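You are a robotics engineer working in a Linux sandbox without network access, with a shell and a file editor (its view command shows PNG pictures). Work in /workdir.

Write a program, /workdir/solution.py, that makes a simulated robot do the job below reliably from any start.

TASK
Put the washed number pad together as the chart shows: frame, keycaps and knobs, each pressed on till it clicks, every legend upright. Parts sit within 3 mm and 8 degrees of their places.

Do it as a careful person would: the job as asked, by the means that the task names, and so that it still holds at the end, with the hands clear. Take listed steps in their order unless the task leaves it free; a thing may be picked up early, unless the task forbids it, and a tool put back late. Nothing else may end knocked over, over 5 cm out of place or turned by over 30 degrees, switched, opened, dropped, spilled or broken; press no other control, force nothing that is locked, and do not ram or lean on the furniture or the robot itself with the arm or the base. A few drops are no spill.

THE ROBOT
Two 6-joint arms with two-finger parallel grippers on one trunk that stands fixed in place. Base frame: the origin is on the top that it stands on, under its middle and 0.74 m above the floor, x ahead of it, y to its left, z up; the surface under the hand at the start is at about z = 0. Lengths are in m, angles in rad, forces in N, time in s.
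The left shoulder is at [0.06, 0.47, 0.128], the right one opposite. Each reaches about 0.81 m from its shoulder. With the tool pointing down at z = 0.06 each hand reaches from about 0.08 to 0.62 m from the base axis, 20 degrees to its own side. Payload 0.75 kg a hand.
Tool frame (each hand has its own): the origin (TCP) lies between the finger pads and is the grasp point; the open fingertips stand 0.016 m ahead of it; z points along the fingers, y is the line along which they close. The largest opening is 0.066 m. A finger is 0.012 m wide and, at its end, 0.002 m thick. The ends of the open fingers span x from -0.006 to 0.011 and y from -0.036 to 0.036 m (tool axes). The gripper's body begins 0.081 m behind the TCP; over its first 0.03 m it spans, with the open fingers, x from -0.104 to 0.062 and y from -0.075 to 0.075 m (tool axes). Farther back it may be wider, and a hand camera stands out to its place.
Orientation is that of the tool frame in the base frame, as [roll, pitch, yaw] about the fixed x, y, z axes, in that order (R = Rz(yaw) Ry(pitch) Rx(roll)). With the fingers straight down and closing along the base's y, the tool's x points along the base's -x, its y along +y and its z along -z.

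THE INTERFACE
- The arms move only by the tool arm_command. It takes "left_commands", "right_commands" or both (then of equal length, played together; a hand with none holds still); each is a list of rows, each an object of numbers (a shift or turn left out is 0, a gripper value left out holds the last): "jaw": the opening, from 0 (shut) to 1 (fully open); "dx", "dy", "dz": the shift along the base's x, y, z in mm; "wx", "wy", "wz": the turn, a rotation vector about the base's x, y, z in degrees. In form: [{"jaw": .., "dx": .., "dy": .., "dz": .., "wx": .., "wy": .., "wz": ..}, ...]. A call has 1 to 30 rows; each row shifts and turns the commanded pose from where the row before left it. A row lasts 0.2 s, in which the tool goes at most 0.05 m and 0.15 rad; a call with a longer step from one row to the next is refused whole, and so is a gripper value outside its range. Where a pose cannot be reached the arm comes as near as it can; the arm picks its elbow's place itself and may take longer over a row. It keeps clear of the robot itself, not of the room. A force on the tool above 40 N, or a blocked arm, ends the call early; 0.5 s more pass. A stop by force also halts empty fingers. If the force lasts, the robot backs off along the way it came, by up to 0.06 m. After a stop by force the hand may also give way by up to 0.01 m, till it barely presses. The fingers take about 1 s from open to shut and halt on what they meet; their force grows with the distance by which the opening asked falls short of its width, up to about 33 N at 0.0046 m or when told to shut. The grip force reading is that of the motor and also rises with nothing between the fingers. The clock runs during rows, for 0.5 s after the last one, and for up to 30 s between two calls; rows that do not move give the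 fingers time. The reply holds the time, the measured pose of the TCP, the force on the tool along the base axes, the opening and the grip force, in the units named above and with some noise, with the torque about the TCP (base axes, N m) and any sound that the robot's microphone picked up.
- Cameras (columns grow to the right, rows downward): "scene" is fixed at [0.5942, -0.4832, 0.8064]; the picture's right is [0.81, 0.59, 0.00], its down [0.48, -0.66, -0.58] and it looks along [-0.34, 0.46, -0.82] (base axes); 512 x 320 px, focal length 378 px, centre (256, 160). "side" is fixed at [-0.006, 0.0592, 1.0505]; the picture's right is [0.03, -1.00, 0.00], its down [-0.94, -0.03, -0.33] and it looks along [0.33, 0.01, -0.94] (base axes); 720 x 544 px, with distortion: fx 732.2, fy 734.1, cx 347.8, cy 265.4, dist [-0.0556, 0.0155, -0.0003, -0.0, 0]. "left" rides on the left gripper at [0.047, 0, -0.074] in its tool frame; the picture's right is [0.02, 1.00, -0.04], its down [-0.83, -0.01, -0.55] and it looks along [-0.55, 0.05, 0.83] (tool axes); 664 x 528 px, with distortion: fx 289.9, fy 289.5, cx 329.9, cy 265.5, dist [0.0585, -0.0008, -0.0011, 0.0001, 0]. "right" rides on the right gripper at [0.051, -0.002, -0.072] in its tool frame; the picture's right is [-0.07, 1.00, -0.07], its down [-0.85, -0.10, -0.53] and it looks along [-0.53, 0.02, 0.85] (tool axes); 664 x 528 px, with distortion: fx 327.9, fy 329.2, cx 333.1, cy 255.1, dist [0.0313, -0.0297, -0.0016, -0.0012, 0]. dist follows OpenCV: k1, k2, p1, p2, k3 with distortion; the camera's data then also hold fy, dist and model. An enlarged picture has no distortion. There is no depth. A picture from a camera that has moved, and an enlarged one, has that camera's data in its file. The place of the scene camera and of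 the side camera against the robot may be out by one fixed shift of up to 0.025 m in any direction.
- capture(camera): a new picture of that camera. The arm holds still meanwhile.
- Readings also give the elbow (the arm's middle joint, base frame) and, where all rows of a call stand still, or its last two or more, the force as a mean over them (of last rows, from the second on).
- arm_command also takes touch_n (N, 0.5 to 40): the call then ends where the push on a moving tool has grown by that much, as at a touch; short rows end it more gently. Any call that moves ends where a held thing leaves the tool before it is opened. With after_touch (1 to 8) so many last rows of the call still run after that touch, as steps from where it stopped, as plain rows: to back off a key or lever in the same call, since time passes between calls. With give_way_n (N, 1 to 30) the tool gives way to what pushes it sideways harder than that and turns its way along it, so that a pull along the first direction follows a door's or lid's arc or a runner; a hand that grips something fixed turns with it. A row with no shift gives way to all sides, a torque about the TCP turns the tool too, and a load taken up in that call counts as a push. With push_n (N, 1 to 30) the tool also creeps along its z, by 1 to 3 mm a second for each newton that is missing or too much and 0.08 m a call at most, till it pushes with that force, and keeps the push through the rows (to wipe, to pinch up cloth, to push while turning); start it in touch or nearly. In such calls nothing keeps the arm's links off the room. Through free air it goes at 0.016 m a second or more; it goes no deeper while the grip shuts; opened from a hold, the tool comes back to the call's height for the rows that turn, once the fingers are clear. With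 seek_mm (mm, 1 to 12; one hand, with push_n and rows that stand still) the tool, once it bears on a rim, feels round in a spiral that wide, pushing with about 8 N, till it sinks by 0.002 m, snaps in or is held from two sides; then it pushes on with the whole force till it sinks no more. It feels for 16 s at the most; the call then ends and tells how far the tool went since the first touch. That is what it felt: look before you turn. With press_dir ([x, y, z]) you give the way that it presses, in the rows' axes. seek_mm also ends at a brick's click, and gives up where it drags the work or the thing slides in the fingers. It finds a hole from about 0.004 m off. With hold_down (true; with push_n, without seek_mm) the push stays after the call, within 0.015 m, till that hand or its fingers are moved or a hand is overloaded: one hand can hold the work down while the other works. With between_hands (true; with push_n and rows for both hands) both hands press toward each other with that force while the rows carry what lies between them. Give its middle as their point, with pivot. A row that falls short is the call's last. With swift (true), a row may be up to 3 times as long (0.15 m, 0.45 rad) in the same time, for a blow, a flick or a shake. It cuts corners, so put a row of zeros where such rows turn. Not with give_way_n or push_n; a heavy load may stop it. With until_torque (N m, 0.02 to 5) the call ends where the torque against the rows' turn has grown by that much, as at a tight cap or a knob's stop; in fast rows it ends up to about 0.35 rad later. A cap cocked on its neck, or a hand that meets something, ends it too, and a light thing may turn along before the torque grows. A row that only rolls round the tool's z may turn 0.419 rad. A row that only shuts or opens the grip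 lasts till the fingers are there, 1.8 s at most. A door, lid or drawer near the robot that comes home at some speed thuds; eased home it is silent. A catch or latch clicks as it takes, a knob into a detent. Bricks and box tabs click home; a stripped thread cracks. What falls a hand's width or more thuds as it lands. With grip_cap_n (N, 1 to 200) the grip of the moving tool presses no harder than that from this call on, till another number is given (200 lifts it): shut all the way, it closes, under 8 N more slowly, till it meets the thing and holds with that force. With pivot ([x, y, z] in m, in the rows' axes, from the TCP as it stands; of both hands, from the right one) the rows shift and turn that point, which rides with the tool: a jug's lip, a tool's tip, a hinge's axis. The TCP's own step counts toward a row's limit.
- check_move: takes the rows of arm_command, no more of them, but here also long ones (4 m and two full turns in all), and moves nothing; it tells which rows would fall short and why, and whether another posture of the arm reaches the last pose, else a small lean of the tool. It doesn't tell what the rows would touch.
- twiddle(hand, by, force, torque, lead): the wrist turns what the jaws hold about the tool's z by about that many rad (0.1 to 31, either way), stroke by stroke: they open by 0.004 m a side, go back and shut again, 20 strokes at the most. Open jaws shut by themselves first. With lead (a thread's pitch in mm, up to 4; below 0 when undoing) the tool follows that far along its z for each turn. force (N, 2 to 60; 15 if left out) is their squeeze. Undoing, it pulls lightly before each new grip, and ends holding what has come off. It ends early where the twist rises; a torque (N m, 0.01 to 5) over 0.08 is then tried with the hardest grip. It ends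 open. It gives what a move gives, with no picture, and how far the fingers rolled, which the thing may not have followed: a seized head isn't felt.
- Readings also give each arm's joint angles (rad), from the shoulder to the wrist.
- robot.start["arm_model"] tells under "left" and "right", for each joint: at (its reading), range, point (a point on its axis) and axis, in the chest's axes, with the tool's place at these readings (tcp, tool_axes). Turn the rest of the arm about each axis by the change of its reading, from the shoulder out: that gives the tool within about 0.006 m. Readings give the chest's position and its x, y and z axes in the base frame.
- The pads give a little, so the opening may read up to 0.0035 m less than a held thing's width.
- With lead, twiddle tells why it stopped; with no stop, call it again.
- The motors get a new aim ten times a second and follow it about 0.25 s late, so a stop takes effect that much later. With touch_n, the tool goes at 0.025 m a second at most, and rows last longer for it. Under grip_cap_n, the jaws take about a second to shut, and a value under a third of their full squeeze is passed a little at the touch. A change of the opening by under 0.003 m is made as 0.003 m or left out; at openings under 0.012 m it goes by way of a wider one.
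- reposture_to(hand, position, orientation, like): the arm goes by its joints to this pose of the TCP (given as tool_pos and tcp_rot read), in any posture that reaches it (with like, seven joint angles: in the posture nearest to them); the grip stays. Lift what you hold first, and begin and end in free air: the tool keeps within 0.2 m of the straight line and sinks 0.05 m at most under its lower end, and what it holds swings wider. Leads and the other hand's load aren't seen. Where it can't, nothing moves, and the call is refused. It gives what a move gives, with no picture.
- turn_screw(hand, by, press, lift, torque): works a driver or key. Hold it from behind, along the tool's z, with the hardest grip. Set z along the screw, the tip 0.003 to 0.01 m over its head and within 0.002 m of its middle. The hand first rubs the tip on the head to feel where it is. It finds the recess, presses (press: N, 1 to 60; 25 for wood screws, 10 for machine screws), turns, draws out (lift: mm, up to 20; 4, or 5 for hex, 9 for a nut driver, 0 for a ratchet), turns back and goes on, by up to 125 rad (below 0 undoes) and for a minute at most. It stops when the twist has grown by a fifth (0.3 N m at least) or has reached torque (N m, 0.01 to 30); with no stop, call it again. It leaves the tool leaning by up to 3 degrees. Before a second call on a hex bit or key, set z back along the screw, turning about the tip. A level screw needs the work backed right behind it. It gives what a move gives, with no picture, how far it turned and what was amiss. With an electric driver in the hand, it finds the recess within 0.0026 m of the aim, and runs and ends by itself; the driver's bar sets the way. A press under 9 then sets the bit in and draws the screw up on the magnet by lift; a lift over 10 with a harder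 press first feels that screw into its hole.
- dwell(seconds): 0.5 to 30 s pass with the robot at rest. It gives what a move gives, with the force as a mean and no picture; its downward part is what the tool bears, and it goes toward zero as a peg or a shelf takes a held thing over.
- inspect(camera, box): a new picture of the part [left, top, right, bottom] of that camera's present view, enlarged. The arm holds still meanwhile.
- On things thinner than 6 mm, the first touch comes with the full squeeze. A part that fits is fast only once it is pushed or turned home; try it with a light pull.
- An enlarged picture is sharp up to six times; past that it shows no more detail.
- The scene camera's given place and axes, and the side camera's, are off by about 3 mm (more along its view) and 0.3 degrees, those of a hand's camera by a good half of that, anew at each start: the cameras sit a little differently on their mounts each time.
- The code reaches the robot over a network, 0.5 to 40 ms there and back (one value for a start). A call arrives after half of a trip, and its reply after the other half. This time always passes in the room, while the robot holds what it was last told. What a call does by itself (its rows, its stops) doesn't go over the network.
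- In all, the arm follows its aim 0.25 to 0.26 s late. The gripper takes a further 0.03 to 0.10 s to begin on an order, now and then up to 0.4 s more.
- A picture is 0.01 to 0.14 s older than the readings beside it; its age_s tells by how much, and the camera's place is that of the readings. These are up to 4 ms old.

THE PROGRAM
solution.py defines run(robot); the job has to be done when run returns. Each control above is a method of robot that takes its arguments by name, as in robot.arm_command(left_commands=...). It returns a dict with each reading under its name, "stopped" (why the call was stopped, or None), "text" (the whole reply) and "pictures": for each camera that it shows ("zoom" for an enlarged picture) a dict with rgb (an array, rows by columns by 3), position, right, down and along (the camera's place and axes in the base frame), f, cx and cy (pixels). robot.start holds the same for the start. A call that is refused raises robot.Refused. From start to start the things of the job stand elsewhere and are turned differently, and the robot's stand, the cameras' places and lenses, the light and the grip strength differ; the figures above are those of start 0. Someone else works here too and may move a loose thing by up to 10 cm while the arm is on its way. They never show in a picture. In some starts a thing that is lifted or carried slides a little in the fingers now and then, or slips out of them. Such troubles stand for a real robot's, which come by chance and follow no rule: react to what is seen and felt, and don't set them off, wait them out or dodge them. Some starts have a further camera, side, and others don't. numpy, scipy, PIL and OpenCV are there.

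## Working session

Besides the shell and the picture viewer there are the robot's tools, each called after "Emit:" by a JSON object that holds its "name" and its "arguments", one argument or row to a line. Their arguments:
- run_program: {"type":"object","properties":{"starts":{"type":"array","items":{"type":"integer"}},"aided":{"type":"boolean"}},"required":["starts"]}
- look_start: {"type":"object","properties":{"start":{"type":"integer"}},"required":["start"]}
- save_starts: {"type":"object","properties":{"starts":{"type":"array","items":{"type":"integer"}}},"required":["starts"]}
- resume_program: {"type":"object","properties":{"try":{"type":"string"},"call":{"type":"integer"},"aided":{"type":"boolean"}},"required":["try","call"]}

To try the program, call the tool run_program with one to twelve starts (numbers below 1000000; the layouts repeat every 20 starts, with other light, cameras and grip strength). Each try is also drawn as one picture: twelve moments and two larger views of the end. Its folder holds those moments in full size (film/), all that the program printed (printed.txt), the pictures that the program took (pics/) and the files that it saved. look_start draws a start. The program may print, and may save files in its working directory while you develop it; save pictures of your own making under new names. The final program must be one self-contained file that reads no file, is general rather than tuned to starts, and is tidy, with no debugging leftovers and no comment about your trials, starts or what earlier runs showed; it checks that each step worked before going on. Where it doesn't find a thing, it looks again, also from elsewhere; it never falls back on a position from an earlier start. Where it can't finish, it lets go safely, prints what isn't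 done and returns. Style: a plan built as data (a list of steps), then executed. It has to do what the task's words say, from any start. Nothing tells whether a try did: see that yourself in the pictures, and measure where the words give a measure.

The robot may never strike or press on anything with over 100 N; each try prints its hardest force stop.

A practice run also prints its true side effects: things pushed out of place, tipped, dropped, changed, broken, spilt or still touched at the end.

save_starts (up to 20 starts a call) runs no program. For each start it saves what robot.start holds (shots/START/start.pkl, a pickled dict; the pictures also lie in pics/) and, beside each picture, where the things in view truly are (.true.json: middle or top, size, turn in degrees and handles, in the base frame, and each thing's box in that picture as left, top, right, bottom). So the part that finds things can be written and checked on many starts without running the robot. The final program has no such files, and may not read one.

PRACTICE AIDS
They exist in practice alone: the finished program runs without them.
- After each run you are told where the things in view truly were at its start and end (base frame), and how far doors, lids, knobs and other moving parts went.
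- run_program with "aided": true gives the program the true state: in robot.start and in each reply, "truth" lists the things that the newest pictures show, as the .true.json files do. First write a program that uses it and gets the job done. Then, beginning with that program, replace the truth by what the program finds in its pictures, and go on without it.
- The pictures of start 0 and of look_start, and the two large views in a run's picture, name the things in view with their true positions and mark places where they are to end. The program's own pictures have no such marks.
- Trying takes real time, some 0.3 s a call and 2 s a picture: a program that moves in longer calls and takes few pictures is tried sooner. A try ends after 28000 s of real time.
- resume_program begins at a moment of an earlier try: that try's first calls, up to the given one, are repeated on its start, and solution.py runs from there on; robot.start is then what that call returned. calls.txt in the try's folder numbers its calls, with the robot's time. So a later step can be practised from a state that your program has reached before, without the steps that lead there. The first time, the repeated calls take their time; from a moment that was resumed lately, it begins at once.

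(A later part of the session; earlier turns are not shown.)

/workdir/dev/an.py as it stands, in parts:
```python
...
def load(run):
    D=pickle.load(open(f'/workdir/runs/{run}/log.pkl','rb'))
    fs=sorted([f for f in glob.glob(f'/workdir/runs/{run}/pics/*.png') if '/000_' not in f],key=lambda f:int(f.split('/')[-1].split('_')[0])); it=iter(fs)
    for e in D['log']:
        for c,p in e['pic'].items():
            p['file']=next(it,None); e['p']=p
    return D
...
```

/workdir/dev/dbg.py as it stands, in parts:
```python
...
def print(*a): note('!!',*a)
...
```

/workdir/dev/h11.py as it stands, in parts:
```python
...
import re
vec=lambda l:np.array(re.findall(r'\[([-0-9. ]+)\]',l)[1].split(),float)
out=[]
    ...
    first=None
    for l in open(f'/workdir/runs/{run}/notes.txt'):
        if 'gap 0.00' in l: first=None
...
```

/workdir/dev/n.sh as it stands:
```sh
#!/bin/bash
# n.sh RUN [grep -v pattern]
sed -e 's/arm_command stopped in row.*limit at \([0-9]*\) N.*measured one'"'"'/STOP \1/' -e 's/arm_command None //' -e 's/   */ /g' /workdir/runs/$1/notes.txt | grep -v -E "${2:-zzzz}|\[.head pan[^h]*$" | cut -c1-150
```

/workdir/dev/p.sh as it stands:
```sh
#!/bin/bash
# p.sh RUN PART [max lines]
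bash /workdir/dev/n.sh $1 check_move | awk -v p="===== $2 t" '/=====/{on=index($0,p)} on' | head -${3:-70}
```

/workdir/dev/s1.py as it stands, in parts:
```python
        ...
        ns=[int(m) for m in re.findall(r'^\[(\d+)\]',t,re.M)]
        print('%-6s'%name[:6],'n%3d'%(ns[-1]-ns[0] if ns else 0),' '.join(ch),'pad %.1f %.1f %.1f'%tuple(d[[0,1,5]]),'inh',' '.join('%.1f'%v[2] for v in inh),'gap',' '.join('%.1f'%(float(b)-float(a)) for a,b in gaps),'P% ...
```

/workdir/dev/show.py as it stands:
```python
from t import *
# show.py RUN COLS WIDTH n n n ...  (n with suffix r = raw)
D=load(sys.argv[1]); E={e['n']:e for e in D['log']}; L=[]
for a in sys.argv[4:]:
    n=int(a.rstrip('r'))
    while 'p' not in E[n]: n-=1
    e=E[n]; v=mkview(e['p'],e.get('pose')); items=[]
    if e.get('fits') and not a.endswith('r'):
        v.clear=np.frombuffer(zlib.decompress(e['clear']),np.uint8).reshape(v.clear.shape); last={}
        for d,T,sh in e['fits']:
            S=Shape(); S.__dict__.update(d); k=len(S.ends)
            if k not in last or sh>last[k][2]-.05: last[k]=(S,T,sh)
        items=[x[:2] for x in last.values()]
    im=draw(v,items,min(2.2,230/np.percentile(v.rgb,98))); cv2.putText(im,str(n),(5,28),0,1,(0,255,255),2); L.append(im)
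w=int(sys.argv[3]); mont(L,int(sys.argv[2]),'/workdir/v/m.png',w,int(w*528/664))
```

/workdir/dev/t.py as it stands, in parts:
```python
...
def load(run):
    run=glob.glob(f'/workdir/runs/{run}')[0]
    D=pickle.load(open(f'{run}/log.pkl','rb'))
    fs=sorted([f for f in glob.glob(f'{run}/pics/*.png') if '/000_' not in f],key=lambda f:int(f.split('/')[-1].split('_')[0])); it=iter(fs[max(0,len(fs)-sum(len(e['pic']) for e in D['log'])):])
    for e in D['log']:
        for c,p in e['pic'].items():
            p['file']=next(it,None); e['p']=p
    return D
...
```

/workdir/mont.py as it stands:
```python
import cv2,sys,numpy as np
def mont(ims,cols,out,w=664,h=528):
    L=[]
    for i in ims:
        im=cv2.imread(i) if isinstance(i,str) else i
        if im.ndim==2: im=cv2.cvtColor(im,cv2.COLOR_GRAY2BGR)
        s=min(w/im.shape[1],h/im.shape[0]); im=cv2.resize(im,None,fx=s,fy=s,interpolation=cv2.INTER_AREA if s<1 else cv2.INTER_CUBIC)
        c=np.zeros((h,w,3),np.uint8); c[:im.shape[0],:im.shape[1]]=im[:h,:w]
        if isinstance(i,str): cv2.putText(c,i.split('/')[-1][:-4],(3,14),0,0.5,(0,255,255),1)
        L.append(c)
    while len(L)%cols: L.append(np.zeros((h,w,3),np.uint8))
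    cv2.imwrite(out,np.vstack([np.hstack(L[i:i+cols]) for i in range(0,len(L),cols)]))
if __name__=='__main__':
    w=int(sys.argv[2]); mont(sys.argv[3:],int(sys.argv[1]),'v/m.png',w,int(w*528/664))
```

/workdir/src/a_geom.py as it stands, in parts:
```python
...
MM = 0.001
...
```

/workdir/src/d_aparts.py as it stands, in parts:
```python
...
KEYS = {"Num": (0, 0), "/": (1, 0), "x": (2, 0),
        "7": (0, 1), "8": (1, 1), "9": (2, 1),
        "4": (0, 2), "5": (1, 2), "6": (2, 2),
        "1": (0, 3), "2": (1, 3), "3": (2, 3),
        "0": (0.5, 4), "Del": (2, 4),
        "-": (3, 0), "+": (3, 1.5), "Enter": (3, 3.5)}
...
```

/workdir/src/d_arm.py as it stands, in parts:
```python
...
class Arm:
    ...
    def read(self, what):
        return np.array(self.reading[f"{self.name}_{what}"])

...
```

Emit:
{"name": "run_program", "arguments": {
  "starts": [20,27,24,26,28,29,30,31]
}}

```text
start 20: the program ran to its end; ended at 2807 s after 2431 calls; force stops 7, the hardest at 46 N; side effects: np num lock is still touched; picture: runs/023_start20/film.png
truly, at the start (base frame, m): number pad middle [0.43, 0.009, 0.019], turned -7.0 degrees; top frame middle [0.482, 0.345, 0.004], turned -153.0 degrees; num lock keycap middle [0.47, -0.195, 0.006], turned -10.0 degrees; divide keycap middle [0.313, 0.26, 0.006], turned 16.0 degrees; times keycap middle [0.332, -0.15, 0.006], turned -154.0 degrees; minus keycap middle [0.211, -0.18, 0.006], turned 72.0 degrees; seven keycap middle [0.422, -0.269, 0.006], turned -101.0 degrees; eight keycap middle [0.274, -0.046, 0.006], turned 155.0 degrees; nine keycap middle [0.323, 0.206, 0.006], turned 76.0 degrees; plus keycap middle [0.432, -0.133, 0.006], turned -164.0 degrees; four keycap middle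 [0.135, 0.372, 0.006], turned -36.0 degrees; five keycap middle [0.426, -0.311, 0.006], turned 9.0 degrees; six keycap middle [0.099, -0.069, 0.006], turned 157.0 degrees; one keycap middle [0.16, -0.241, 0.006], turned -111.0 degrees; two keycap middle [0.273, 0.105, 0.006], turned -130.0 degrees; three keycap middle [0.316, 0.139, 0.006], turned 134.0 degrees
truly, at the end (base frame, m): number pad middle [0.399, -0.029, 0.019], turned 9.0 degrees; top frame middle [0.399, -0.029, 0.026], turned 9.0 degrees; num lock keycap middle [0.278, -0.479, 0.219], turned 0.0 degrees; divide keycap middle [0.385, -0.005, 0.034], turned -171.0 degrees; times keycap middle [0.404, -0.002, 0.034], turned -170.0 degrees; minus keycap middle [0.211, -0.18, 0.006], turned 72.0 degrees; seven keycap middle [0.37, -0.027, 0.034], turned -173.0 degrees; eight keycap middle [0.296, -0.037, 0.006], turned -177.0 degrees; nine keycap middle [0.407, -0.021, 0.034], turned -171.0 degrees; plus keycap middle [0.432, -0.133, 0.006], turned -164.0 degrees; four keycap middle [0.314, -0.118, 0.006], turned -180.0 degrees; five keycap middle [0.426, -0.311, 0.006], turned 9.0 degrees; six keycap middle [0.099, -0.069, 0.006], turned 157.0 degrees; one keycap middle [0.16, -0.241, 0.006], turned -111.0 degrees; two keycap middle [0.394, -0.061, 0.034], turned -171.0 degrees; three keycap middle [0.375, -0.16, 0.006], turned -150.0 degrees
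not fast ['Num', '8', '4', '5', '6', '1', '3', '0', 'Del', '-', '+', 'Enter', 'left knob', 'right knob']

start 27: the program ran to its end; ended at 1372 s after 1114 calls; force stops 1, the hardest at 40 N; side effects: none; picture: runs/023_start27/film.png
truly, at the start (base frame, m): number pad middle [0.345, -0.089, 0.012], turned -100.0 degrees; top frame middle [0.384, 0.082, -0.003], turned -80.0 degrees; num lock keycap middle [0.456, -0.188, -0.001], turned 97.0 degrees; divide keycap middle [0.185, 0.196, -0.001], turned -27.0 degrees; times keycap middle [0.285, -0.378, -0.001], turned 165.0 degrees; minus keycap middle [0.252, 0.209, -0.001], turned -13.0 degrees; seven keycap middle [0.187, -0.2, -0.001], turned -86.0 degrees; eight keycap middle [0.483, -0.066, -0.001], turned -66.0 degrees; nine keycap middle [0.33, 0.235, -0.001], turned -107.0 degrees; plus keycap middle [0.471, -0.431, -0.001], turned -106.0 degrees; four keycap middle [0.307, -0.255, -0.001], turned 22.0 degrees; five keycap middle [0.103, -0.029, -0.001], turned 154.0 degrees; six keycap middle [0.415, -0.184, -0.001], turned 107.0 degrees; one keycap middle [0.185, -0.314, -0.001], turned 87.0 degrees; two keycap middle [0.237, -0.092, -0.001], turned -18.0 degrees; three keycap middle [0.162, -0.113, -0.001], turned 35.0 degrees
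truly, at the end (base frame, m): number pad middle [0.346, -0.079, 0.012], turned -102.0 degrees; top frame middle [0.346, -0.079, 0.018], turned -102.0 degrees; num lock keycap middle [0.376, -0.057, 0.027], turned 79.0 degrees; divide keycap middle [0.372, -0.075, 0.027], turned 78.0 degrees; times keycap middle [0.368, -0.093, 0.027], turned 78.0 degrees; minus keycap middle [0.365, -0.111, 0.027], turned 78.0 degrees; seven keycap middle [0.358, -0.053, 0.027], turned 78.0 degrees; eight keycap middle [0.354, -0.071, 0.027], turned 79.0 degrees; nine keycap middle [0.35, -0.089, 0.027], turned 76.0 degrees; plus keycap middle [0.338, -0.105, 0.027], turned 80.0 degrees; four keycap middle [0.34, -0.049, 0.027], turned 79.0 degrees; five keycap middle [0.336, -0.067, 0.027], turned 81.0 degrees; six keycap middle [0.332, -0.085, 0.027], turned 80.0 degrees; one keycap middle [0.322, -0.046, 0.027], turned 79.0 degrees; two keycap middle [0.318, -0.064, 0.027], turned 79.0 degrees; three keycap middle [0.314, -0.082, 0.027], turned 80.0 degrees
not fast []

start 24: the program ran to its end; ended at 1327 s after 1258 calls; force stops 1, the hardest at 41 N; side effects: none; picture: runs/023_start24/film.png
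truly, at the start (base frame, m): number pad middle [0.198, -0.027, 0.014], turned 105.0 degrees; top frame middle [0.289, 0.126, 0.0], turned -79.0 degrees; num lock keycap middle [0.152, -0.139, 0.002], turned -42.0 degrees; divide keycap middle [0.369, 0.022, 0.002], turned -162.0 degrees; times keycap middle [0.213, 0.346, 0.002], turned 71.0 degrees; minus keycap middle [0.239, 0.295, 0.002], turned -11.0 degrees; seven keycap middle [0.204, -0.318, 0.002], turned -177.0 degrees; eight keycap middle [0.223, -0.263, 0.002], turned -175.0 degrees; nine keycap middle [0.367, -0.111, 0.002], turned -131.0 degrees; plus keycap middle [0.206, -0.405, 0.002], turned 90.0 degrees; four keycap middle [0.303, -0.109, 0.002], turned 173.0 degrees; five keycap middle [0.386, -0.311, 0.002], turned -9.0 degrees; six keycap middle [0.334, -0.129, 0.002], turned 85.0 degrees; one keycap middle [0.094, -0.248, 0.002], turned -166.0 degrees; two keycap middle [0.178, 0.23, 0.002], turned 43.0 degrees; three keycap middle [0.319, 0.038, 0.002], turned 89.0 degrees
truly, at the end (base frame, m): number pad middle [0.201, -0.033, 0.014], turned 100.0 degrees; top frame middle [0.201, -0.033, 0.02], turned 99.0 degrees; num lock keycap middle [0.181, -0.063, 0.028], turned -80.0 degrees; divide keycap middle [0.178, -0.046, 0.028], turned -81.0 degrees; times keycap middle [0.175, -0.028, 0.028], turned -81.0 degrees; minus keycap middle [0.173, -0.011, 0.028], turned -81.0 degrees; seven keycap middle [0.199, -0.06, 0.028], turned -82.0 degrees; eight keycap middle [0.196, -0.043, 0.028], turned -82.0 degrees; nine keycap middle [0.193, -0.025, 0.028], turned -78.0 degrees; plus keycap middle [0.199, -0.007, 0.028], turned -79.0 degrees; four keycap middle [0.216, -0.057, 0.028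], turned -80.0 degrees; five keycap middle [0.213, -0.04, 0.028], turned -82.0 degrees; six keycap middle [0.21, -0.022, 0.028], turned -82.0 degrees; one keycap middle [0.233, -0.054, 0.028], turned -81.0 degrees; two keycap middle [0.23, -0.037, 0.028], turned -82.0 degrees; three keycap middle [0.228, -0.02, 0.028], turned -81.0 degrees
not fast []

start 26: the program ran to its end; ended at 1361 s after 1078 calls; force stops 2, the hardest at 47 N; side effects: none; picture: runs/023_start26/film.png
truly, at the start (base frame, m): number pad middle [0.37, 0.016, 0.018], turned -78.0 degrees; top frame middle [0.431, 0.198, 0.002], turned 125.0 degrees; num lock keycap middle [0.357, 0.354, 0.005], turned -135.0 degrees; divide keycap middle [0.27, 0.197, 0.005], turned -151.0 degrees; times keycap middle [0.457, -0.05, 0.005], turned -49.0 degrees; minus keycap middle [0.44, -0.217, 0.005], turned -69.0 degrees; seven keycap middle [0.209, 0.003, 0.005], turned -120.0 degrees; eight keycap middle [0.246, -0.066, 0.005], turned -163.0 degrees; nine keycap middle [0.317, -0.114, 0.005], turned -61.0 degrees; plus keycap middle [0.282, -0.334, 0.005], turned -43.0 degrees; four keycap middle [0.215, 0.275, 0.005], turned -56.0 degrees; five keycap middle [0.115, 0.28, 0.005], turned -9.0 degrees; six keycap middle [0.394, -0.106, 0.005], turned -93.0 degrees; one keycap middle [0.325, 0.139, 0.005], turned 138.0 degrees; two keycap middle [0.082, 0.202, 0.005], turned 161.0 degrees; three keycap middle [0.414, -0.174, 0.005], turned -121.0 degrees
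truly, at the end (base frame, m): number pad middle [0.375, 0.012, 0.018], turned -76.0 degrees; top frame middle [0.375, 0.013, 0.026], turned -76.0 degrees; num lock keycap middle [0.393, 0.047, 0.033], turned 104.0 degrees; divide keycap middle [0.398, 0.028, 0.033], turned 104.0 degrees; times keycap middle [0.402, 0.009, 0.033], turned 104.0 degrees; minus keycap middle [0.407, -0.009, 0.033], turned 104.0 degrees; seven keycap middle [0.374, 0.042, 0.033], turned 104.0 degrees; eight keycap middle [0.379, 0.023, 0.033], turned 103.0 degrees; nine keycap middle [0.384, 0.005, 0.033], turned 104.0 degrees; plus keycap middle [0.379, -0.016, 0.033], turned 105.0 degrees; four keycap middle [0.356, 0.037, 0.033], turned 105.0 degrees; five keycap middle [0.36, 0.019, 0.033], turned 104.0 degrees; six keycap middle [0.365, 0.0, 0.033], turned 103.0 degrees; one keycap middle [0.337, 0.033, 0.033], turned 104.0 degrees; two keycap middle [0.342, 0.014, 0.033], turned 103.0 degrees; three keycap middle [0.347, -0.005, 0.033], turned 103.0 degrees
not fast []

start 28: the program ran to its end; ended at 1408 s after 1171 calls; force stops 4, the hardest at 40 N; side effects: none; picture: runs/023_start28/film.png
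truly, at the start (base frame, m): number pad middle [0.335, -0.024, 0.014], turned 180.0 degrees; top frame middle [0.321, 0.147, -0.001], turned 131.0 degrees; num lock keycap middle [0.428, 0.023, 0.001], turned -98.0 degrees; divide keycap middle [0.266, 0.264, 0.001], turned 157.0 degrees; times keycap middle [0.404, -0.131, 0.001], turned -11.0 degrees; minus keycap middle [0.334, 0.346, 0.001], turned 108.0 degrees; seven keycap middle [0.233, -0.077, 0.001], turned -90.0 degrees; nine keycap middle [0.393, 0.275, 0.001], turned 77.0 degrees; plus keycap middle [0.445, -0.402, 0.001], turned 62.0 degrees; four keycap middle [0.264, -0.17, 0.001], turned -49.0 degrees; five keycap middle [0.427, -0.084, 0.001], turned -135.0 degrees; six keycap middle [0.374, -0.225, 0.001], turned -104.0 degrees; one keycap middle [0.495, -0.257, 0.001], turned -44.0 degrees; two keycap middle [0.237, -0.013, 0.001], turned 100.0 degrees; three keycap middle [0.544, -0.168, 0.001], turned 82.0 degrees; enter keycap middle [0.139, 0.051, 0.001], turned -75.0 degrees
truly, at the end (base frame, m): number pad middle [0.338, -0.025, 0.014], turned 179.0 degrees; top frame middle [0.338, -0.025, 0.02], turned 178.0 degrees; num lock keycap middle [0.365, -0.051, 0.028], turned -1.0 degrees; divide keycap middle [0.346, -0.05, 0.028], turned -1.0 degrees; times keycap middle [0.328, -0.05, 0.028], turned -2.0 degrees; minus keycap middle [0.31, -0.05, 0.028], turned -2.0 degrees; seven keycap middle [0.365, -0.033, 0.028], turned -2.0 degrees; nine keycap middle [0.328, -0.032, 0.028], turned 0.0 degrees; plus keycap middle [0.31, -0.022, 0.028], turned 0.0 degrees; four keycap middle [0.365, -0.014, 0.028], turned -1.0 degrees; five keycap middle [0.347, -0.014, 0.028], turned -3.0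 degrees; six keycap middle [0.329, -0.013, 0.028], turned -3.0 degrees; one keycap middle [0.366, 0.004, 0.028], turned -1.0 degrees; two keycap middle [0.348, 0.004, 0.028], turned -2.0 degrees; three keycap middle [0.329, 0.005, 0.028], turned 0.0 degrees; enter keycap middle [0.311, 0.014, 0.028], turned -2.0 degrees
not fast []

start 29: the program ran to its end; ended at 1187 s after 944 calls; force stops 1, the hardest at 40 N; side effects: none; picture: runs/023_start29/film.png
truly, at the start (base frame, m): number pad middle [0.371, 0.005, 0.01], turned 108.0 degrees; top frame middle [0.432, 0.26, -0.005], turned 100.0 degrees; num lock keycap middle [0.37, 0.141, -0.003], turned -107.0 degrees; divide keycap middle [0.202, 0.321, -0.003], turned -126.0 degrees; times keycap middle [0.222, -0.052, -0.003], turned 4.0 degrees; minus keycap middle [0.325, 0.299, -0.003], turned 76.0 degrees; seven keycap middle [0.198, 0.148, -0.003], turned 122.0 degrees; eight keycap middle [0.505, -0.125, -0.003], turned -77.0 degrees; nine keycap middle [0.288, 0.151, -0.003], turned 48.0 degrees; plus keycap middle [0.236, -0.206, -0.003], turned -59.0 degrees; four keycap middle [0.207, -0.315, -0.003], turned 127.0 degrees; five keycap middle [0.396, -0.125, -0.003], turned 20.0 degrees; six keycap middle [0.479, -0.307, -0.003], turned 85.0 degrees; one keycap middle [0.395, -0.082, -0.003], turned -65.0 degrees; two keycap middle [0.504, 0.155, -0.003], turned 90.0 degrees; three keycap middle [0.444, 0.113, -0.003], turned 52.0 degrees
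truly, at the end (base frame, m): number pad middle [0.374, -0.008, 0.01], turned 102.0 degrees; top frame middle [0.374, -0.008, 0.017], turned 102.0 degrees; num lock keycap middle [0.355, -0.041, 0.025], turned -78.0 degrees; divide keycap middle [0.351, -0.023, 0.025], turned -77.0 degrees; times keycap middle [0.347, -0.005, 0.025], turned -78.0 degrees; minus keycap middle [0.343, 0.013, 0.025], turned -78.0 degrees; seven keycap middle [0.373, -0.037, 0.025], turned -79.0 degrees; eight keycap middle [0.369, -0.019, 0.025], turned -76.0 degrees; nine keycap middle [0.366, -0.001, 0.025], turned -76.0 degrees; plus keycap middle [0.371, 0.019, 0.025], turned -76.0 degrees; four keycap middle [0.391, -0.033, 0.025], turned -77.0 degrees; five keycap middle [0.388, -0.015, 0.025], turned -77.0 degrees; six keycap middle [0.384, 0.003, 0.025], turned -77.0 degrees; one keycap middle [0.41, -0.029, 0.025], turned -77.0 degrees; two keycap middle [0.406, -0.011, 0.025], turned -79.0 degrees; three keycap middle [0.402, 0.007, 0.025], turned -77.0 degrees
not fast []

start 30: the program ran to its end; ended at 1481 s after 1644 calls; force stops 1, the hardest at 40 N; side effects: none; picture: runs/023_start30/film.png
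truly, at the start (base frame, m): number pad middle [0.304, -0.05, 0.017], turned -92.0 degrees; top frame middle [0.332, 0.098, 0.002], turned -161.0 degrees; num lock keycap middle [0.174, -0.326, 0.004], turned -9.0 degrees; divide keycap middle [0.34, -0.402, 0.004], turned -58.0 degrees; times keycap middle [0.161, 0.163, 0.004], turned 14.0 degrees; minus keycap middle [0.184, -0.124, 0.004], turned 90.0 degrees; seven keycap middle [0.233, -0.416, 0.004], turned 25.0 degrees; eight keycap middle [0.456, -0.413, 0.004], turned 78.0 degrees; nine keycap middle [0.331, -0.209, 0.004], turned 127.0 degrees; plus keycap middle [0.18, 0.341, 0.004], turned 53.0 degrees; four keycap middle [0.265, -0.125, 0.004], turned -37.0 degrees; five keycap middle [0.229, 0.03, 0.004], turned -150.0 degrees; six keycap middle [0.119, 0.259, 0.004], turned 70.0 degrees; one keycap middle [0.094, -0.129, 0.004], turned -57.0 degrees; two keycap middle [0.154, 0.023, 0.004], turned 36.0 degrees; three keycap middle [0.173, 0.209, 0.004], turned -112.0 degrees
truly, at the end (base frame, m): number pad middle [0.288, -0.037, 0.017], turned -91.0 degrees; top frame middle [0.288, -0.037, 0.023], turned -91.0 degrees; num lock keycap middle [0.313, -0.01, 0.031], turned 89.0 degrees; divide keycap middle [0.313, -0.029, 0.031], turned 89.0 degrees; times keycap middle [0.313, -0.047, 0.031], turned 89.0 degrees; minus keycap middle [0.312, -0.065, 0.031], turned 89.0 degrees; seven keycap middle [0.295, -0.01, 0.031], turned 87.0 degrees; eight keycap middle [0.295, -0.028, 0.031], turned 88.0 degrees; nine keycap middle [0.295, -0.046, 0.031], turned 91.0 degrees; plus keycap middle [0.285, -0.064, 0.031], turned 91.0 degrees; four keycap middle [0.277, -0.01, 0.031], turned 89.0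 degrees; five keycap middle [0.277, -0.028, 0.031], turned 86.0 degrees; six keycap middle [0.277, -0.046, 0.031], turned 91.0 degrees; one keycap middle [0.259, -0.009, 0.031], turned 90.0 degrees; two keycap middle [0.259, -0.028, 0.031], turned 88.0 degrees; three keycap middle [0.258, -0.046, 0.031], turned 91.0 degrees
not fast []

start 31: the program ran to its end; ended at 1379 s after 1107 calls; force stops 3, the hardest at 40 N; side effects: none; picture: runs/023_start31/film.png
truly, at the start (base frame, m): number pad middle [0.333, -0.008, 0.008], turned -94.0 degrees; top frame middle [0.376, 0.134, -0.006], turned 44.0 degrees; num lock keycap middle [0.409, -0.368, -0.004], turned 5.0 degrees; divide keycap middle [0.287, -0.151, -0.004], turned -49.0 degrees; times keycap middle [0.44, -0.137, -0.004], turned 97.0 degrees; minus keycap middle [0.299, 0.3, -0.004], turned -78.0 degrees; seven keycap middle [0.169, -0.023, -0.004], turned -88.0 degrees; eight keycap middle [0.153, 0.259, -0.004], turned 171.0 degrees; nine keycap middle [0.328, -0.117, -0.004], turned -37.0 degrees; plus keycap middle [0.354, -0.338, -0.004], turned 6.0 degrees; four keycap middle [0.343, -0.222, -0.004], turned -75.0 degrees; five keycap middle [0.373, -0.164, -0.004], turned 19.0 degrees; six keycap middle [0.262, -0.337, -0.004], turned -97.0 degrees; one keycap middle [0.239, -0.13, -0.004], turned 34.0 degrees; two keycap middle [0.483, -0.185, -0.004], turned 17.0 degrees; three keycap middle [0.048, -0.186, -0.004], turned 145.0 degrees
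truly, at the end (base frame, m): number pad middle [0.333, -0.004, 0.008], turned -95.0 degrees; top frame middle [0.333, -0.004, 0.014], turned -95.0 degrees; num lock keycap middle [0.359, 0.02, 0.022], turned 86.0 degrees; divide keycap middle [0.358, 0.002, 0.022], turned 85.0 degrees; times keycap middle [0.356, -0.015, 0.022], turned 84.0 degrees; minus keycap middle [0.355, -0.033, 0.022], turned 85.0 degrees; seven keycap middle [0.342, 0.021, 0.022], turned 85.0 degrees; eight keycap middle [0.34, 0.004, 0.022], turned 83.0 degrees; nine keycap middle [0.339, -0.014, 0.022], turned 87.0 degrees; plus keycap middle [0.329, -0.03, 0.022], turned 86.0 degrees; four keycap middle [0.324, 0.023, 0.022], turned 85.0 degrees; five keycap middle [0.323, 0.005, 0.022], turned 84.0 degrees; six keycap middle [0.321, -0.012, 0.022], turned 84.0 degrees; one keycap middle [0.307, 0.024, 0.022], turned 86.0 degrees; two keycap middle [0.305, 0.007, 0.022], turned 85.0 degrees; three keycap middle [0.304, -0.011, 0.022], turned 85.0 degrees
not fast []
```

```bash
cd /workdir/dev; python3 s6.py 023_start20 | cut -c1-260; for r in 24 26 27 28 29 30 31; do python3 s6.py 023_start$r | grep -E "start|STOP|!|P.* P.* P|PAD|\([-0-9. ]+ [2-9]\.[0-9]\).*snap" | cut -c1-200; done
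```

```text
023_start20
frame  l0 h0.9 P snap P 
Num    r-18 h4.6 snap P 
/      l0 h3.7 snap P 
x      r-26 h5.9 snap P PAD 5
7      r0 h4.0 P snap P : pop'] 
8      r0 h5.7 h5.7 h5.4 P P P P P P ! 8 doesn't go onto its se P r0 h5.5 h5.0 P P P P P ! 8 doesn't go onto its se P r0 h4.9 P P (0.2 -0.1 1.0) P P P ! 8 doesn't go onto its se P r0 h4.5 (0.1 0.0 0.8) P P P P ! 8 doesn't go onto its se P PAD 32
9      l10 h4.2 snap P 
4      l35R h5.8 P r0 ! the fingers don't get do r0 ! the fingers don't get do r0 h4.5 P P (0.2 0.0 0.8) P P (0.0 0.1 0.7) ! 4 doesn't go onto its se P r0 ! the fingers don't get do PAD 6
5      r0 ! the fingers don't get do r0 ! the fingers don't get do r0 ! the fingers don't get do r0 ! the fingers don't get do 
6      r0 STOP ! the right arm stopped: s STOP r0 ! the fingers don't get do r0 ! the fingers don't get do r0 STOP ! the right arm stopped: s STOP 
1      r0 STOP ! the right arm stopped: s STOP r0 STOP ! the right arm stopped: s STOP r0 ! the fingers don't get do r0 ! the fingers don't get do 
2      r10 ! 2 isn't where it was l-18 h4.2 snap P 
3      l0R h3.1 P r0 ! the fingers don't get do r0 ! the fingers don't get do r0 ! the fingers don't get do r0 h4.6 P P P P P P ! 3 doesn't go onto its se P 
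0      r0 ! the fingers don't get do r0 ! the fingers don't get do r0 ! the fingers don't get do r0 ! the fingers don't get do 
Del    l0R h3.2 P r0 ! the fingers don't get do r0 ! the fingers don't get do r0 ! the fingers don't get do r0 ! the fingers don't get do 
-      r10 ! the fingers don't get do r10 ! the fingers don't get do r10 ! the fingers don't get do r10 ! the fingers don't get do 
+      r-10 ! the fingers don't get do r-10 ! the fingers don't get do r-10 ! the fingers don't get do r0 STOP ! the right arm stopped: s STOP 
Enter  l0R h4.0 P r0 ! the fingers don't get do r0 ! the fingers don't get do r0 h5.9 h6.5 h6.1 h6.3 h6.7 P P STOP P P ! Enter didn't click STOP P ! Enter didn't click 
Num    ! Not done: Num, 8, 4, 5,  ! arguments) 
023_start24
/      l0 h4.0 (2.0 0.0 5.4) snap P 
7      r0 ! 7 isn't where it was r0 h2.4 snap P 
9      r0 h4.1 (0.1 1.2 0.7) P P P (0.2 0.0 -0.9) P snap P 
6      r0 h4.8 (0.1 -1.2 3.4) snap P 
1      r0 h3.4 (-0.3 1.9 2.6) snap P (0.1 -1.1 -1.0) 
Del    l0 h3.6 (-0.5 -0.2 1.7) P snap STOP P (0.0 -1.2 -2.0) 
right  ! The number pad is togeth 
023_start26
-      r0 h3.6 snap P (0.4 0.1 -0.7) STOP ! the right arm stopped: s STOP 
+      r0 h5.9 h6.3 STOP ! the right arm stopped: s STOP P r0 h5.2 snap P PAD 12
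right  l-10 h3.1 h5.4 P P snap P 
right  ! The number pad is togeth 
023_start27
/      l0R h3.3 P r0 h3.4 ! / is turned otherwise th P r0 h2.1 h5.7 h4.5 ! / is turned otherwise th P r0 h2.9 (0.0 -0.5 1.4) snap P 
8      r10 h4.7 (-0.6 0.2 1.2) STOP P snap P 
2      r0 h3.3 (-0.1 0.0 0.8) snap P PAD 5
Del    r0 h3.1 (-0.4 -2.2 5.4) snap P 
right  ! The number pad is togeth 
023_start28
0      l0 STOP ! the left arm stopped: st STOP l0 h4.1 STOP P STOP P snap P PAD 4
Enter  l0 h2.7 P P STOP P P P snap P 
right  l-10 h3.5 h5.2 P P snap P 
right  ! The number pad is togeth 
023_start29
3      l0 h3.6 snap P PAD 4
0      l-18 h5.0 snap STOP P 
right  ! The number pad is togeth 
023_start30
frame  l0 h-0.1 (-1.1 -2.9 -3.2) (-0.4 -0.1 -4.2) (-0.6 -1.9 -5.7) (0.3 -0.2 -2.1) (0.3 0.9 3.3) (0.8 1.6 6.2) P (0.1 -0.1 1.9) (-0.1 -0.2 -0.9) (0.6 1.6 5.0) P snap P PAD 17
4      r0 h3.2 (0.0 -1.1 4.1) snap P 
5      r0 h2.1 h4.8 (-0.7 -0.2 0.4) P P P snap P 
Del    r-45R ! Del isn't where it was r-45R ! Del isn't where it was r45R h5.8 STOP P r0 h3.1 (-0.7 -0.2 0.4) P snap P 
Enter  r0 h3.3 P P P P snap P 
right  ! The number pad is togeth 
023_start31
7      l0 h3.4 (-0.2 0.9 0.4) P P P P STOP P snap P 
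Enter  l0 h4.3 STOP P P snap STOP P 
right  ! The number pad is togeth 
```

```bash
cd /workdir/dev && bash p.sh 023_start20 7 70 | grep -v "see True" | cut -c1-120;  bash p.sh 023_start20 8 12
```

```text
[285] ===== 7 t 70.64
[285] choose right at [423.6 -272.1 -1.8] pt [0.0 0.0 4.4] lean 0 cost 0.00 0.73 None
[292] settle [-0.0 0.1 -0.7] -> [-0.2 -0.0 -0.7] [0.0 -0.1 -0.4] 2
[293] gap 0.00 16.20
[294] held [-0.1 -0.5 4.0] roll -10.02
[300] held [-0.1 -0.1 4.4] roll -9.91
[301] pad True [1.2 -0.1 0.1 0.5 -0.2 -0.2] share 0.94
[302] settle [-0.2 0.2 -2.3] -> [-0.2 0.2 -2.3] [-0.1 0.2 -0.7] 0
[303] held [-0.2 -0.1 4.4] roll -9.87
[304] pad True [0.0 0.4 0.5 -0.0 -0.0 -0.0] share 0.97
[310] settle [-0.1 0.5 -8.3] -> [-0.7 -0.4 0.2] [0.5 -0.4 -0.0] 6
[312] bear 4 [0.2 -0.1 1.8] F [-11.5 -1.0 9.4]
[313] bear 9 [0.2 -0.2 1.8] F [-5.4 -0.3 15.7]
[314] pressed [0.4 0.3 5.5] F [-22.7 -1.1 -3.8] drift [0.0 0.1 -0.4 0.4 0.0 -0.1]
[319] held [-0.2 0.0 4.4] roll -9.81
[320] pad True [-0.3 0.5 -0.5 -0.1 0.1 -0.5] share 0.97
[322] settle [2.4 4.2 6.6] -> [0.1 0.8 0.8] [0.8 -1.0 -0.2] 1
[323] held [-0.1 -0.1 4.6] roll -9.69
[324] pad True [0.3 0.1 0.4 0.0 -0.1 -0.0] share 0.94
[327] settle [0.3 0.9 -5.2] -> [-0.1 0.6 1.3] [0.9 -1.1 -0.2] 3
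[329] bear 4 [-0.4 -0.3 -0.6] F [-11.4 -0.2 7.7]
[330] ['heard: snap']
[330] bear 9 [-0.7 -0.1 -1.5] F [14.5 0.0 14.9]
[331] pressed [-0.7 0.0 -1.6] F [-9.5 -0.1 -1.8] drift [0.1 -0.1 0.4 -0.4 -0.4 0.3]
[332] settle [0.0 0.0 2.8] -> [0.1 -0.1 0.6] [0.1 0.1 -0.0] 1
[333] held [-0.1 -0.1 4.7] roll -9.68
[334] gap 19.00 19.10
[336] ['heard: pop']
[337] pad True [-3.3 -0.3 -0.2 0.1 -0.0 -1.5] share 0.93
[338] on_seat True [-0.3 -0.0 4.7 -0.2 -0.1 -2.3]
[338] ===== 8 t 77.58
[338] choose right at [277.4 -47.9 -1.8] pt [0.0 0.0 4.4] lean 0 cost 0.00 1.00 None
[341] see True [0.6 3.0 -0.3 0.1 -0.2 0.2] share 1.00
[347] settle [0.8 -0.9 -1.2] -> [-0.8 -0.9 -0.9] [-0.6 -0.1 0.5] 4
[348] gap 0.00 16.80
[349] see True [-0.1 2.9 0.5 -0.2 -0.3 -1.7] share 1.00
[349] held [0.6 -0.2 5.7] roll -11.17
[350] gap 21.69 22.40
[355] settle [0.3 1.8 -1.0] -> [-0.6 -0.8 -0.9] [-0.5 0.4 -0.9] 5
[356] gap 0.00 16.80
[357] see True [-0.2 3.2 0.0 -0.1 -0.3 0.3] share 1.00
[357] held [0.5 -0.1 5.7] roll -11.19
```

```bash
cd /workdir/dev && python3 show.py 023_start20 3 600 324r 333r 337r 338r 341r 349r; python3 d1.py 023_start20 right 328 337; python3 - <<'E'
from t import *
D=load('023_start20')
for e in D['log']:
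    if 328<=e['n']<=336 and e['name']=='arm_command': print(e['n'],np.array(e['read']['right_tool_pos'])/MM,e['read']['right_finger_gap'],e['read']['right_wrist_force'],[(r['dx'],r['dy'],r['dz'],r.get('jaw')) for r in e['args']['right_commands']])
E
```

```text
 328  5 [59 40] dq [  0.34  -1.54   3.79  -0.85  -3.79] lag [  0.02  -2.68  -0.10   0.04  -0.19  -0.07] Fz 1 z 42
 329  5 [59 40] dq [ -0.00  -0.11   0.34  -0.05  -0.38] lag [ -0.13   0.40  -0.18   0.27   0.25  -0.43] Fz 8 z 41
 330  5 [59 40] dq [ -0.02  -0.00   0.18   0.11  -0.12] lag [ -0.09   1.11   0.02   0.12   0.37  -0.37] Fz 15 z 40
 331  2 [59 40] dq [  0.01   0.01  -0.00  -0.00  -0.01] lag [  0.07  -1.71  -0.04  -0.42  -0.27   0.25] Fz -2 z 40
 332  5 [59 40] dq [  0.07  -0.05  -0.35  -0.18   0.44] lag [  0.13  -1.58  -0.62  -0.27   0.11   0.30] Fz -4 z 43
 334  4 [59 40] dq [  0.01   0.10  -0.25  -0.15   0.39] lag [  0.12  -1.68  -0.36  -0.12  -0.28   0.54] Fz -1 z 43
 335  6 [59 39] dq [  0.05  -0.01  -0.47  -0.08   1.48] lag [  0.10  -3.52  -1.60   0.12   0.48   0.60] Fz -15 z 45
 336  7 [57 36] dq [  0.08  -2.08  -3.25  -0.10   3.20] lag [ -0.30  -3.05  -0.41   0.39  -0.26   0.04] Fz -4 z 83
328 [393.9  11.2  42. ] 0.0155 [16.3, 20.8, 0.8] [(-0.5, 2.6, 17.5, None), (-0.1, 0.1, -2.0, None), (-0.1, 0.2, -1.6, None), (0.0, -0.0, -0.6, None)]
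329 [394.1  11.1  41.4] 0.0155 [-6.6, -9.3, 7.7] [(-0.6, -1.5, -11.2, None), (-0.8, -1.6, -11.2, None), (-0.8, -1.6, -9.6, None), (0.0, 0.0, 0.0, None)]
330 [393.8  10.9  40.5] 0.0155 [8.6, 11.7, 14.9] [(-0.5, -0.8, -3.2, None), (-0.6, -0.8, -3.3, None), (-0.5, -0.7, -2.8, None), (0.0, -0.0, 0.0, None)]
331 [393.7  11.   40.4] 0.0155 [-5.5, -7.7, -1.8] [(3.9, 5.4, 29.4, None)]
332 [393.6  11.1  42.6] 0.0155 [-7.8, -11.5, -3.9] [(-0.3, 0.7, 2.0, None), (-0.2, 0.4, 1.2, None), (-0.1, 0.2, 0.5, None), (-0.0, 0.1, 0.2, None)]
334 [393.7  10.5  42.8] 0.0191 [-1.3, -3.6, -0.8] [(0.0, 0.0, 0.0, 0.28787878787878785), (0.0, 0.0, 0.0, None), (0.0, 0.0, 0.0, None)]
335 [391.7   8.1  44.9] 0.0195 [-3.3, -4.7, -15.3] [(0.5, 0.8, 14.3, None), (-0.0, -0.1, 5.3, None), (-0.7, 0.4, 4.5, None), (-0.1, -0.1, 3.0, None), (-0.0, -0.0, 0.6, None)]
336 [393.6  11.8  83. ] 0.0343 [2.2, 2.5, -4.4] [(-0.0, -0.0, -0.6, 0.5255667847713044), (-0.3, -0.0, 8.6, None), (2.1, -1.6, 7.7, None), (-0.3, 0.1, 6.1, None), (-0.0, -0.0, 3.9, None), (0.4, -0.4, 1.3, None)]
```

View /workdir/v/m.png

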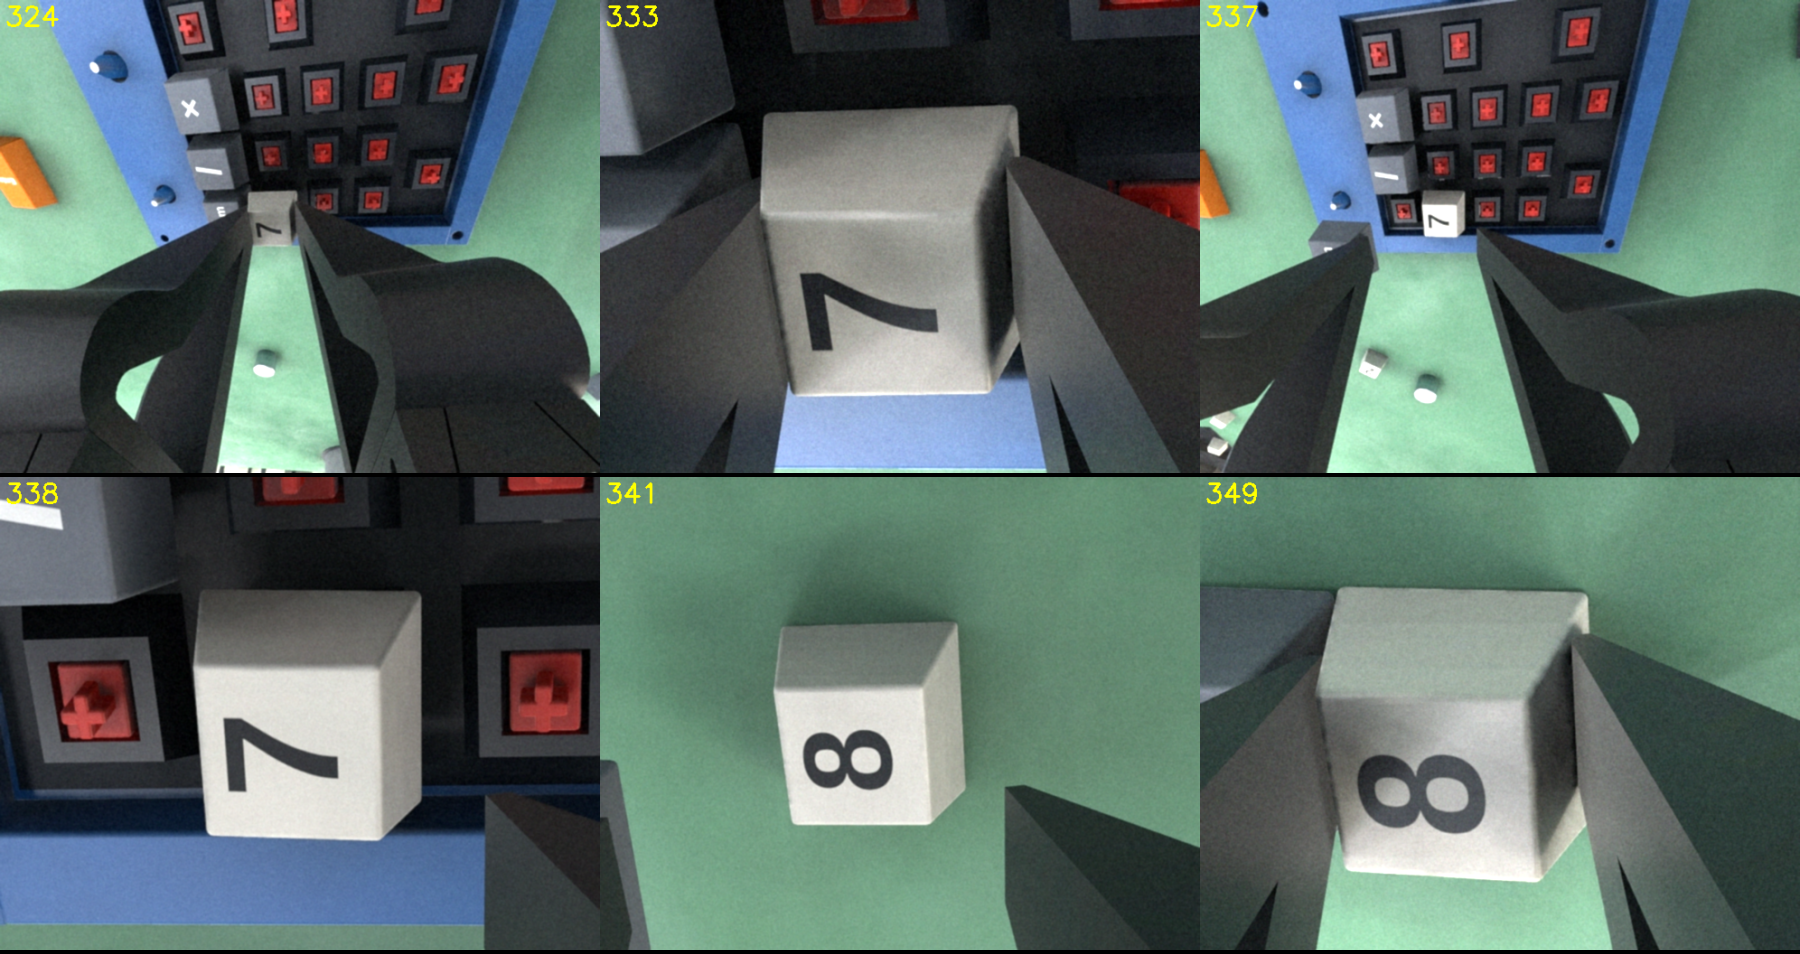

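```bash
cd /workdir/dev && cat > g2.py <<'E'
from t import *
import re
vec=lambda l:np.array(re.findall(r'\[([-0-9. ]+)\]',l)[1].split(),float)
A=[]
for run in sys.argv[1:]:
    D=pickle.load(open(f'/workdir/runs/{run}/log.pkl','rb')); L=[e for e in D['log'] if e['name']=='arm_command']; idx={e['n']:i for i,e in enumerate(L)}
    snap=False; N=open(f'/workdir/runs/{run}/notes.txt').read().split('\n')
    for j,l in enumerate(N):
        if 'heard: snap' in l: snap=True
        if '=====' in l: snap=False
        if '  held' in l: h=vec(l)[2]; roll=float(l.split('roll')[1])
        if ' gap ' in l and snap:
            snap=False; i=idx[int(l[1:l.index(']')])]
            if L[i]['tag'] not in KEYS: continue
            arm=list(L[i]['args'])[0].split('_')[0]; P=[np.array(e['read'][arm+'_tool_pos'])/MM for e in L[i-2:i+2]]
            g=[e['read'][arm+'_finger_gap']/MM for e in L[i-1:i+2]]; F=L[i+1]['read'][arm+'_wrist_force'][2]
            pad=[vec(x) for x in N[j:j+8] if 'pad True' in x]; pad=np.hypot(*pad[0][:2]) if pad else -1
            A.append([abs(roll)>5,P[3][2]-P[2][2],pad,float(l.split()[2])-g[1],L[i]['read'][arm+'_gripper_force']])
            if P[3][2]-P[2][2]<9: print(run,L[i]['n'],L[i]['tag'],'h',h,'roll',roll,'pre %.1f'%(P[1][2]-P[0][2]),'open',P[2]-P[1],'lift',P[3]-P[2],'F',F,'gap',l.split()[2],np.round(g,1),L[i]['read'][arm+'_gripper_force'],'pad %.1f'%pad)
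A=np.array(A)
for k in (0,1):
    if (A[:,0]==k).any(): print(k,(A[:,0]==k).sum(),np.percentile(A[A[:,0]==k,1:],[5,50,95],axis=0).T.round(1).tolist())
E
python3 g2.py 023_start{20,24,26,27,28,29,30,31} 022_start32; python3 g2.py 018_start{20,21,23,25,32}
```

```text
023_start20 197 Num h 4.6 roll -0.12 pre 0.0 open [ 0.8 -0.5  0.2] lift [-2.2 -2.2  3.1] F -13.4 gap 19.00 [15.5 18.2 18.5] 0.1 pad 4.4
023_start20 281 x h 6.5 roll 4.91 pre 3.3 open [-1.2 -1.  -0.5] lift [-0.4 -0.4  6.6] F -6.8 gap 18.70 [15.2 18.5 18.2] 0.6 pad 4.4
023_start20 334 7 h 4.7 roll -9.68 pre 2.2 open [ 0.1 -0.6  0.2] lift [-2.  -2.4  2.1] F -15.3 gap 19.00 [15.5 19.1 19.5] 0.1 pad 3.3
023_start24 668 9 h 3.5 roll 8.43 pre 2.4 open [ 1.  -0.4  1.4] lift [-0.8 -1.4  7.7] F -7.8 gap 17.80 [14.3 18.3 18.3] 0.0 pad 0.5
023_start26 280 x h 3.7 roll 0.33 pre 0.3 open [-0.5  0.4  0.1] lift [-0.6 -1.9  4.5] F -15.9 gap 19.50 [16.  18.6 18.9] 0.0 pad 2.4
023_start26 450 5 h 5.0 roll 4.67 pre 2.8 open [-0.6  0.2  0.4] lift [-0.4  0.5  8.4] F -7.8 gap 19.20 [15.7 19.8 19.5] 1.2 pad 2.8
023_start26 620 3 h 4.4 roll -4.72 pre 3.3 open [ 1.  -0.7  0.4] lift [-2.3  1.1  8.8] F -7.9 gap 19.50 [16.  19.8 19.8] 0.1 pad 0.4
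023_start26 718 - h 2.7 roll 0.05 pre 0.1 open [-0.6  0.7  0. ] lift [-0.3 -2.9  6.7] F -14.6 gap 19.80 [16.3 20.5 20.2] 0.6 pad -1.0
023_start27 710 2 h 4.4 roll -4.74 pre 3.1 open [ 0.  -0.3  0.1] lift [-2.  -2.5  1.1] F -15.7 gap 18.50 [15.  19.1 19.1] 0.9 pad 5.8
023_start28 209 Num h 4.4 roll -0.18 pre 0.0 open [-0.2  0.6  0.2] lift [-0.9 -2.4  8.7] F -7.4 gap 18.70 [15.2 18.5 18.9] 0.1 pad 0.3
023_start28 253 / h 3.2 roll 8.48 pre -1.0 open [-0.5 -0.5 -0.1] lift [1.1 2.1 6.6] F -2.2 gap 19.00 [15.5 19.2 19.2] 0.3 pad 1.1
023_start29 404 4 h 2.5 roll 0.13 pre 0.1 open [-0.5  0.5  1.3] lift [-0.2 -1.3  8.5] F -8.0 gap 19.10 [15.6 19.2 19.6] 0.1 pad 1.1
023_start29 547 2 h 4.3 roll -5.52 pre 2.8 open [0.  0.2 0.4] lift [-0.6 -0.2  8.8] F -7.0 gap 18.70 [15.2 19.6 19.2] 1.4 pad 1.3
023_start29 579 3 h 3.7 roll 9.42 pre 3.5 open [0.5 0.  0.1] lift [-1.   0.6  4.3] F -7.9 gap 18.70 [15.2 19.2 18.8] 1.7 pad 3.7
023_start30 1234 - h 2.5 roll 0.15 pre 0.1 open [-0.9  0.2  0.4] lift [-1.5 -2.   3.9] F -11.6 gap 18.70 [15.2 17.4 18.2] 0.0 pad 1.6
023_start31 601 5 h 3.4 roll -4.74 pre 2.2 open [ 0.1 -0.5  0.1] lift [-0.5 -1.3  7.4] F -8.1 gap 18.00 [14.5 18.2 17.7] 1.8 pad 1.2
023_start31 678 1 h 1.8 roll 0.41 pre -0.1 open [ 0.  -0.1  0. ] lift [-0.6 -1.4  2.8] F -12.9 gap 18.20 [14.7 17.  17.3] 0.1 pad 1.4
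023_start31 885 + h 5.0 roll 9.24 pre -2.1 open [ 0.2  0.1 -0.1] lift [0.1 0.4 8.7] F -7.6 gap 35.70 [32.2 36.1 36.1] 0.0 pad 0.9
022_start32 246 Del h 2.8 roll -9.38 pre 3.7 open [-0.1 -1.2  0.1] lift [-2.2 -3.2  8.6] F -8.3 gap 18.30 [14.8 19.1 18.6] 0.6 pad 5.1
0 60 [[3.9, 12.6, 16.3], [0.2, 0.7, 2.9], [-0.7, 0.1, 1.2], [0.0, 0.1, 1.8]]
1 70 [[8.1, 13.2, 19.5], [0.2, 0.9, 2.9], [-0.9, -0.3, 0.7], [0.0, 0.1, 1.7]]
018_start20 393 9 h 9.4 roll 1.22 pre 1.9 open [0.5 0.2 0.4] lift [-1.2  0.8  8.3] F -4.7 gap 17.40 [13.9 17.8 17.8] 0.3 pad 0.6
018_start20 707 0 h 7.6 roll -0.14 pre 3.7 open [-0.1 -0.1  0. ] lift [-0.9 -1.3  8.9] F -6.8 gap 36.50 [33. 36. 36.] 0.1 pad 0.3
018_start21 495 6 h 6.6 roll -0.55 pre 2.7 open [1.4 1.3 2.7] lift [-1.5 -1.1  7.4] F -7.4 gap 17.50 [14.  17.1 16.9] 0.5 pad 1.2
018_start21 792 Enter h 6.8 roll -0.36 pre -0.8 open [-0.6 -0.7  0. ] lift [-1.5  1.2  8.8] F -7.1 gap 17.40 [13.9 17.8 17.8] 0.1 pad 3.1
018_start23 845 0 h 8.7 roll -0.51 pre 3.6 open [-0.6 -0.1  0. ] lift [-1.5 -1.9  7.9] F -8.4 gap 34.40 [30.9 34.  33.9] 0.1 pad 1.1
0 75 [[8.9, 13.1, 19.0], [0.1, 0.9, 2.3], [-0.9, -0.1, 0.5], [0.0, 0.4, 1.8]]
```

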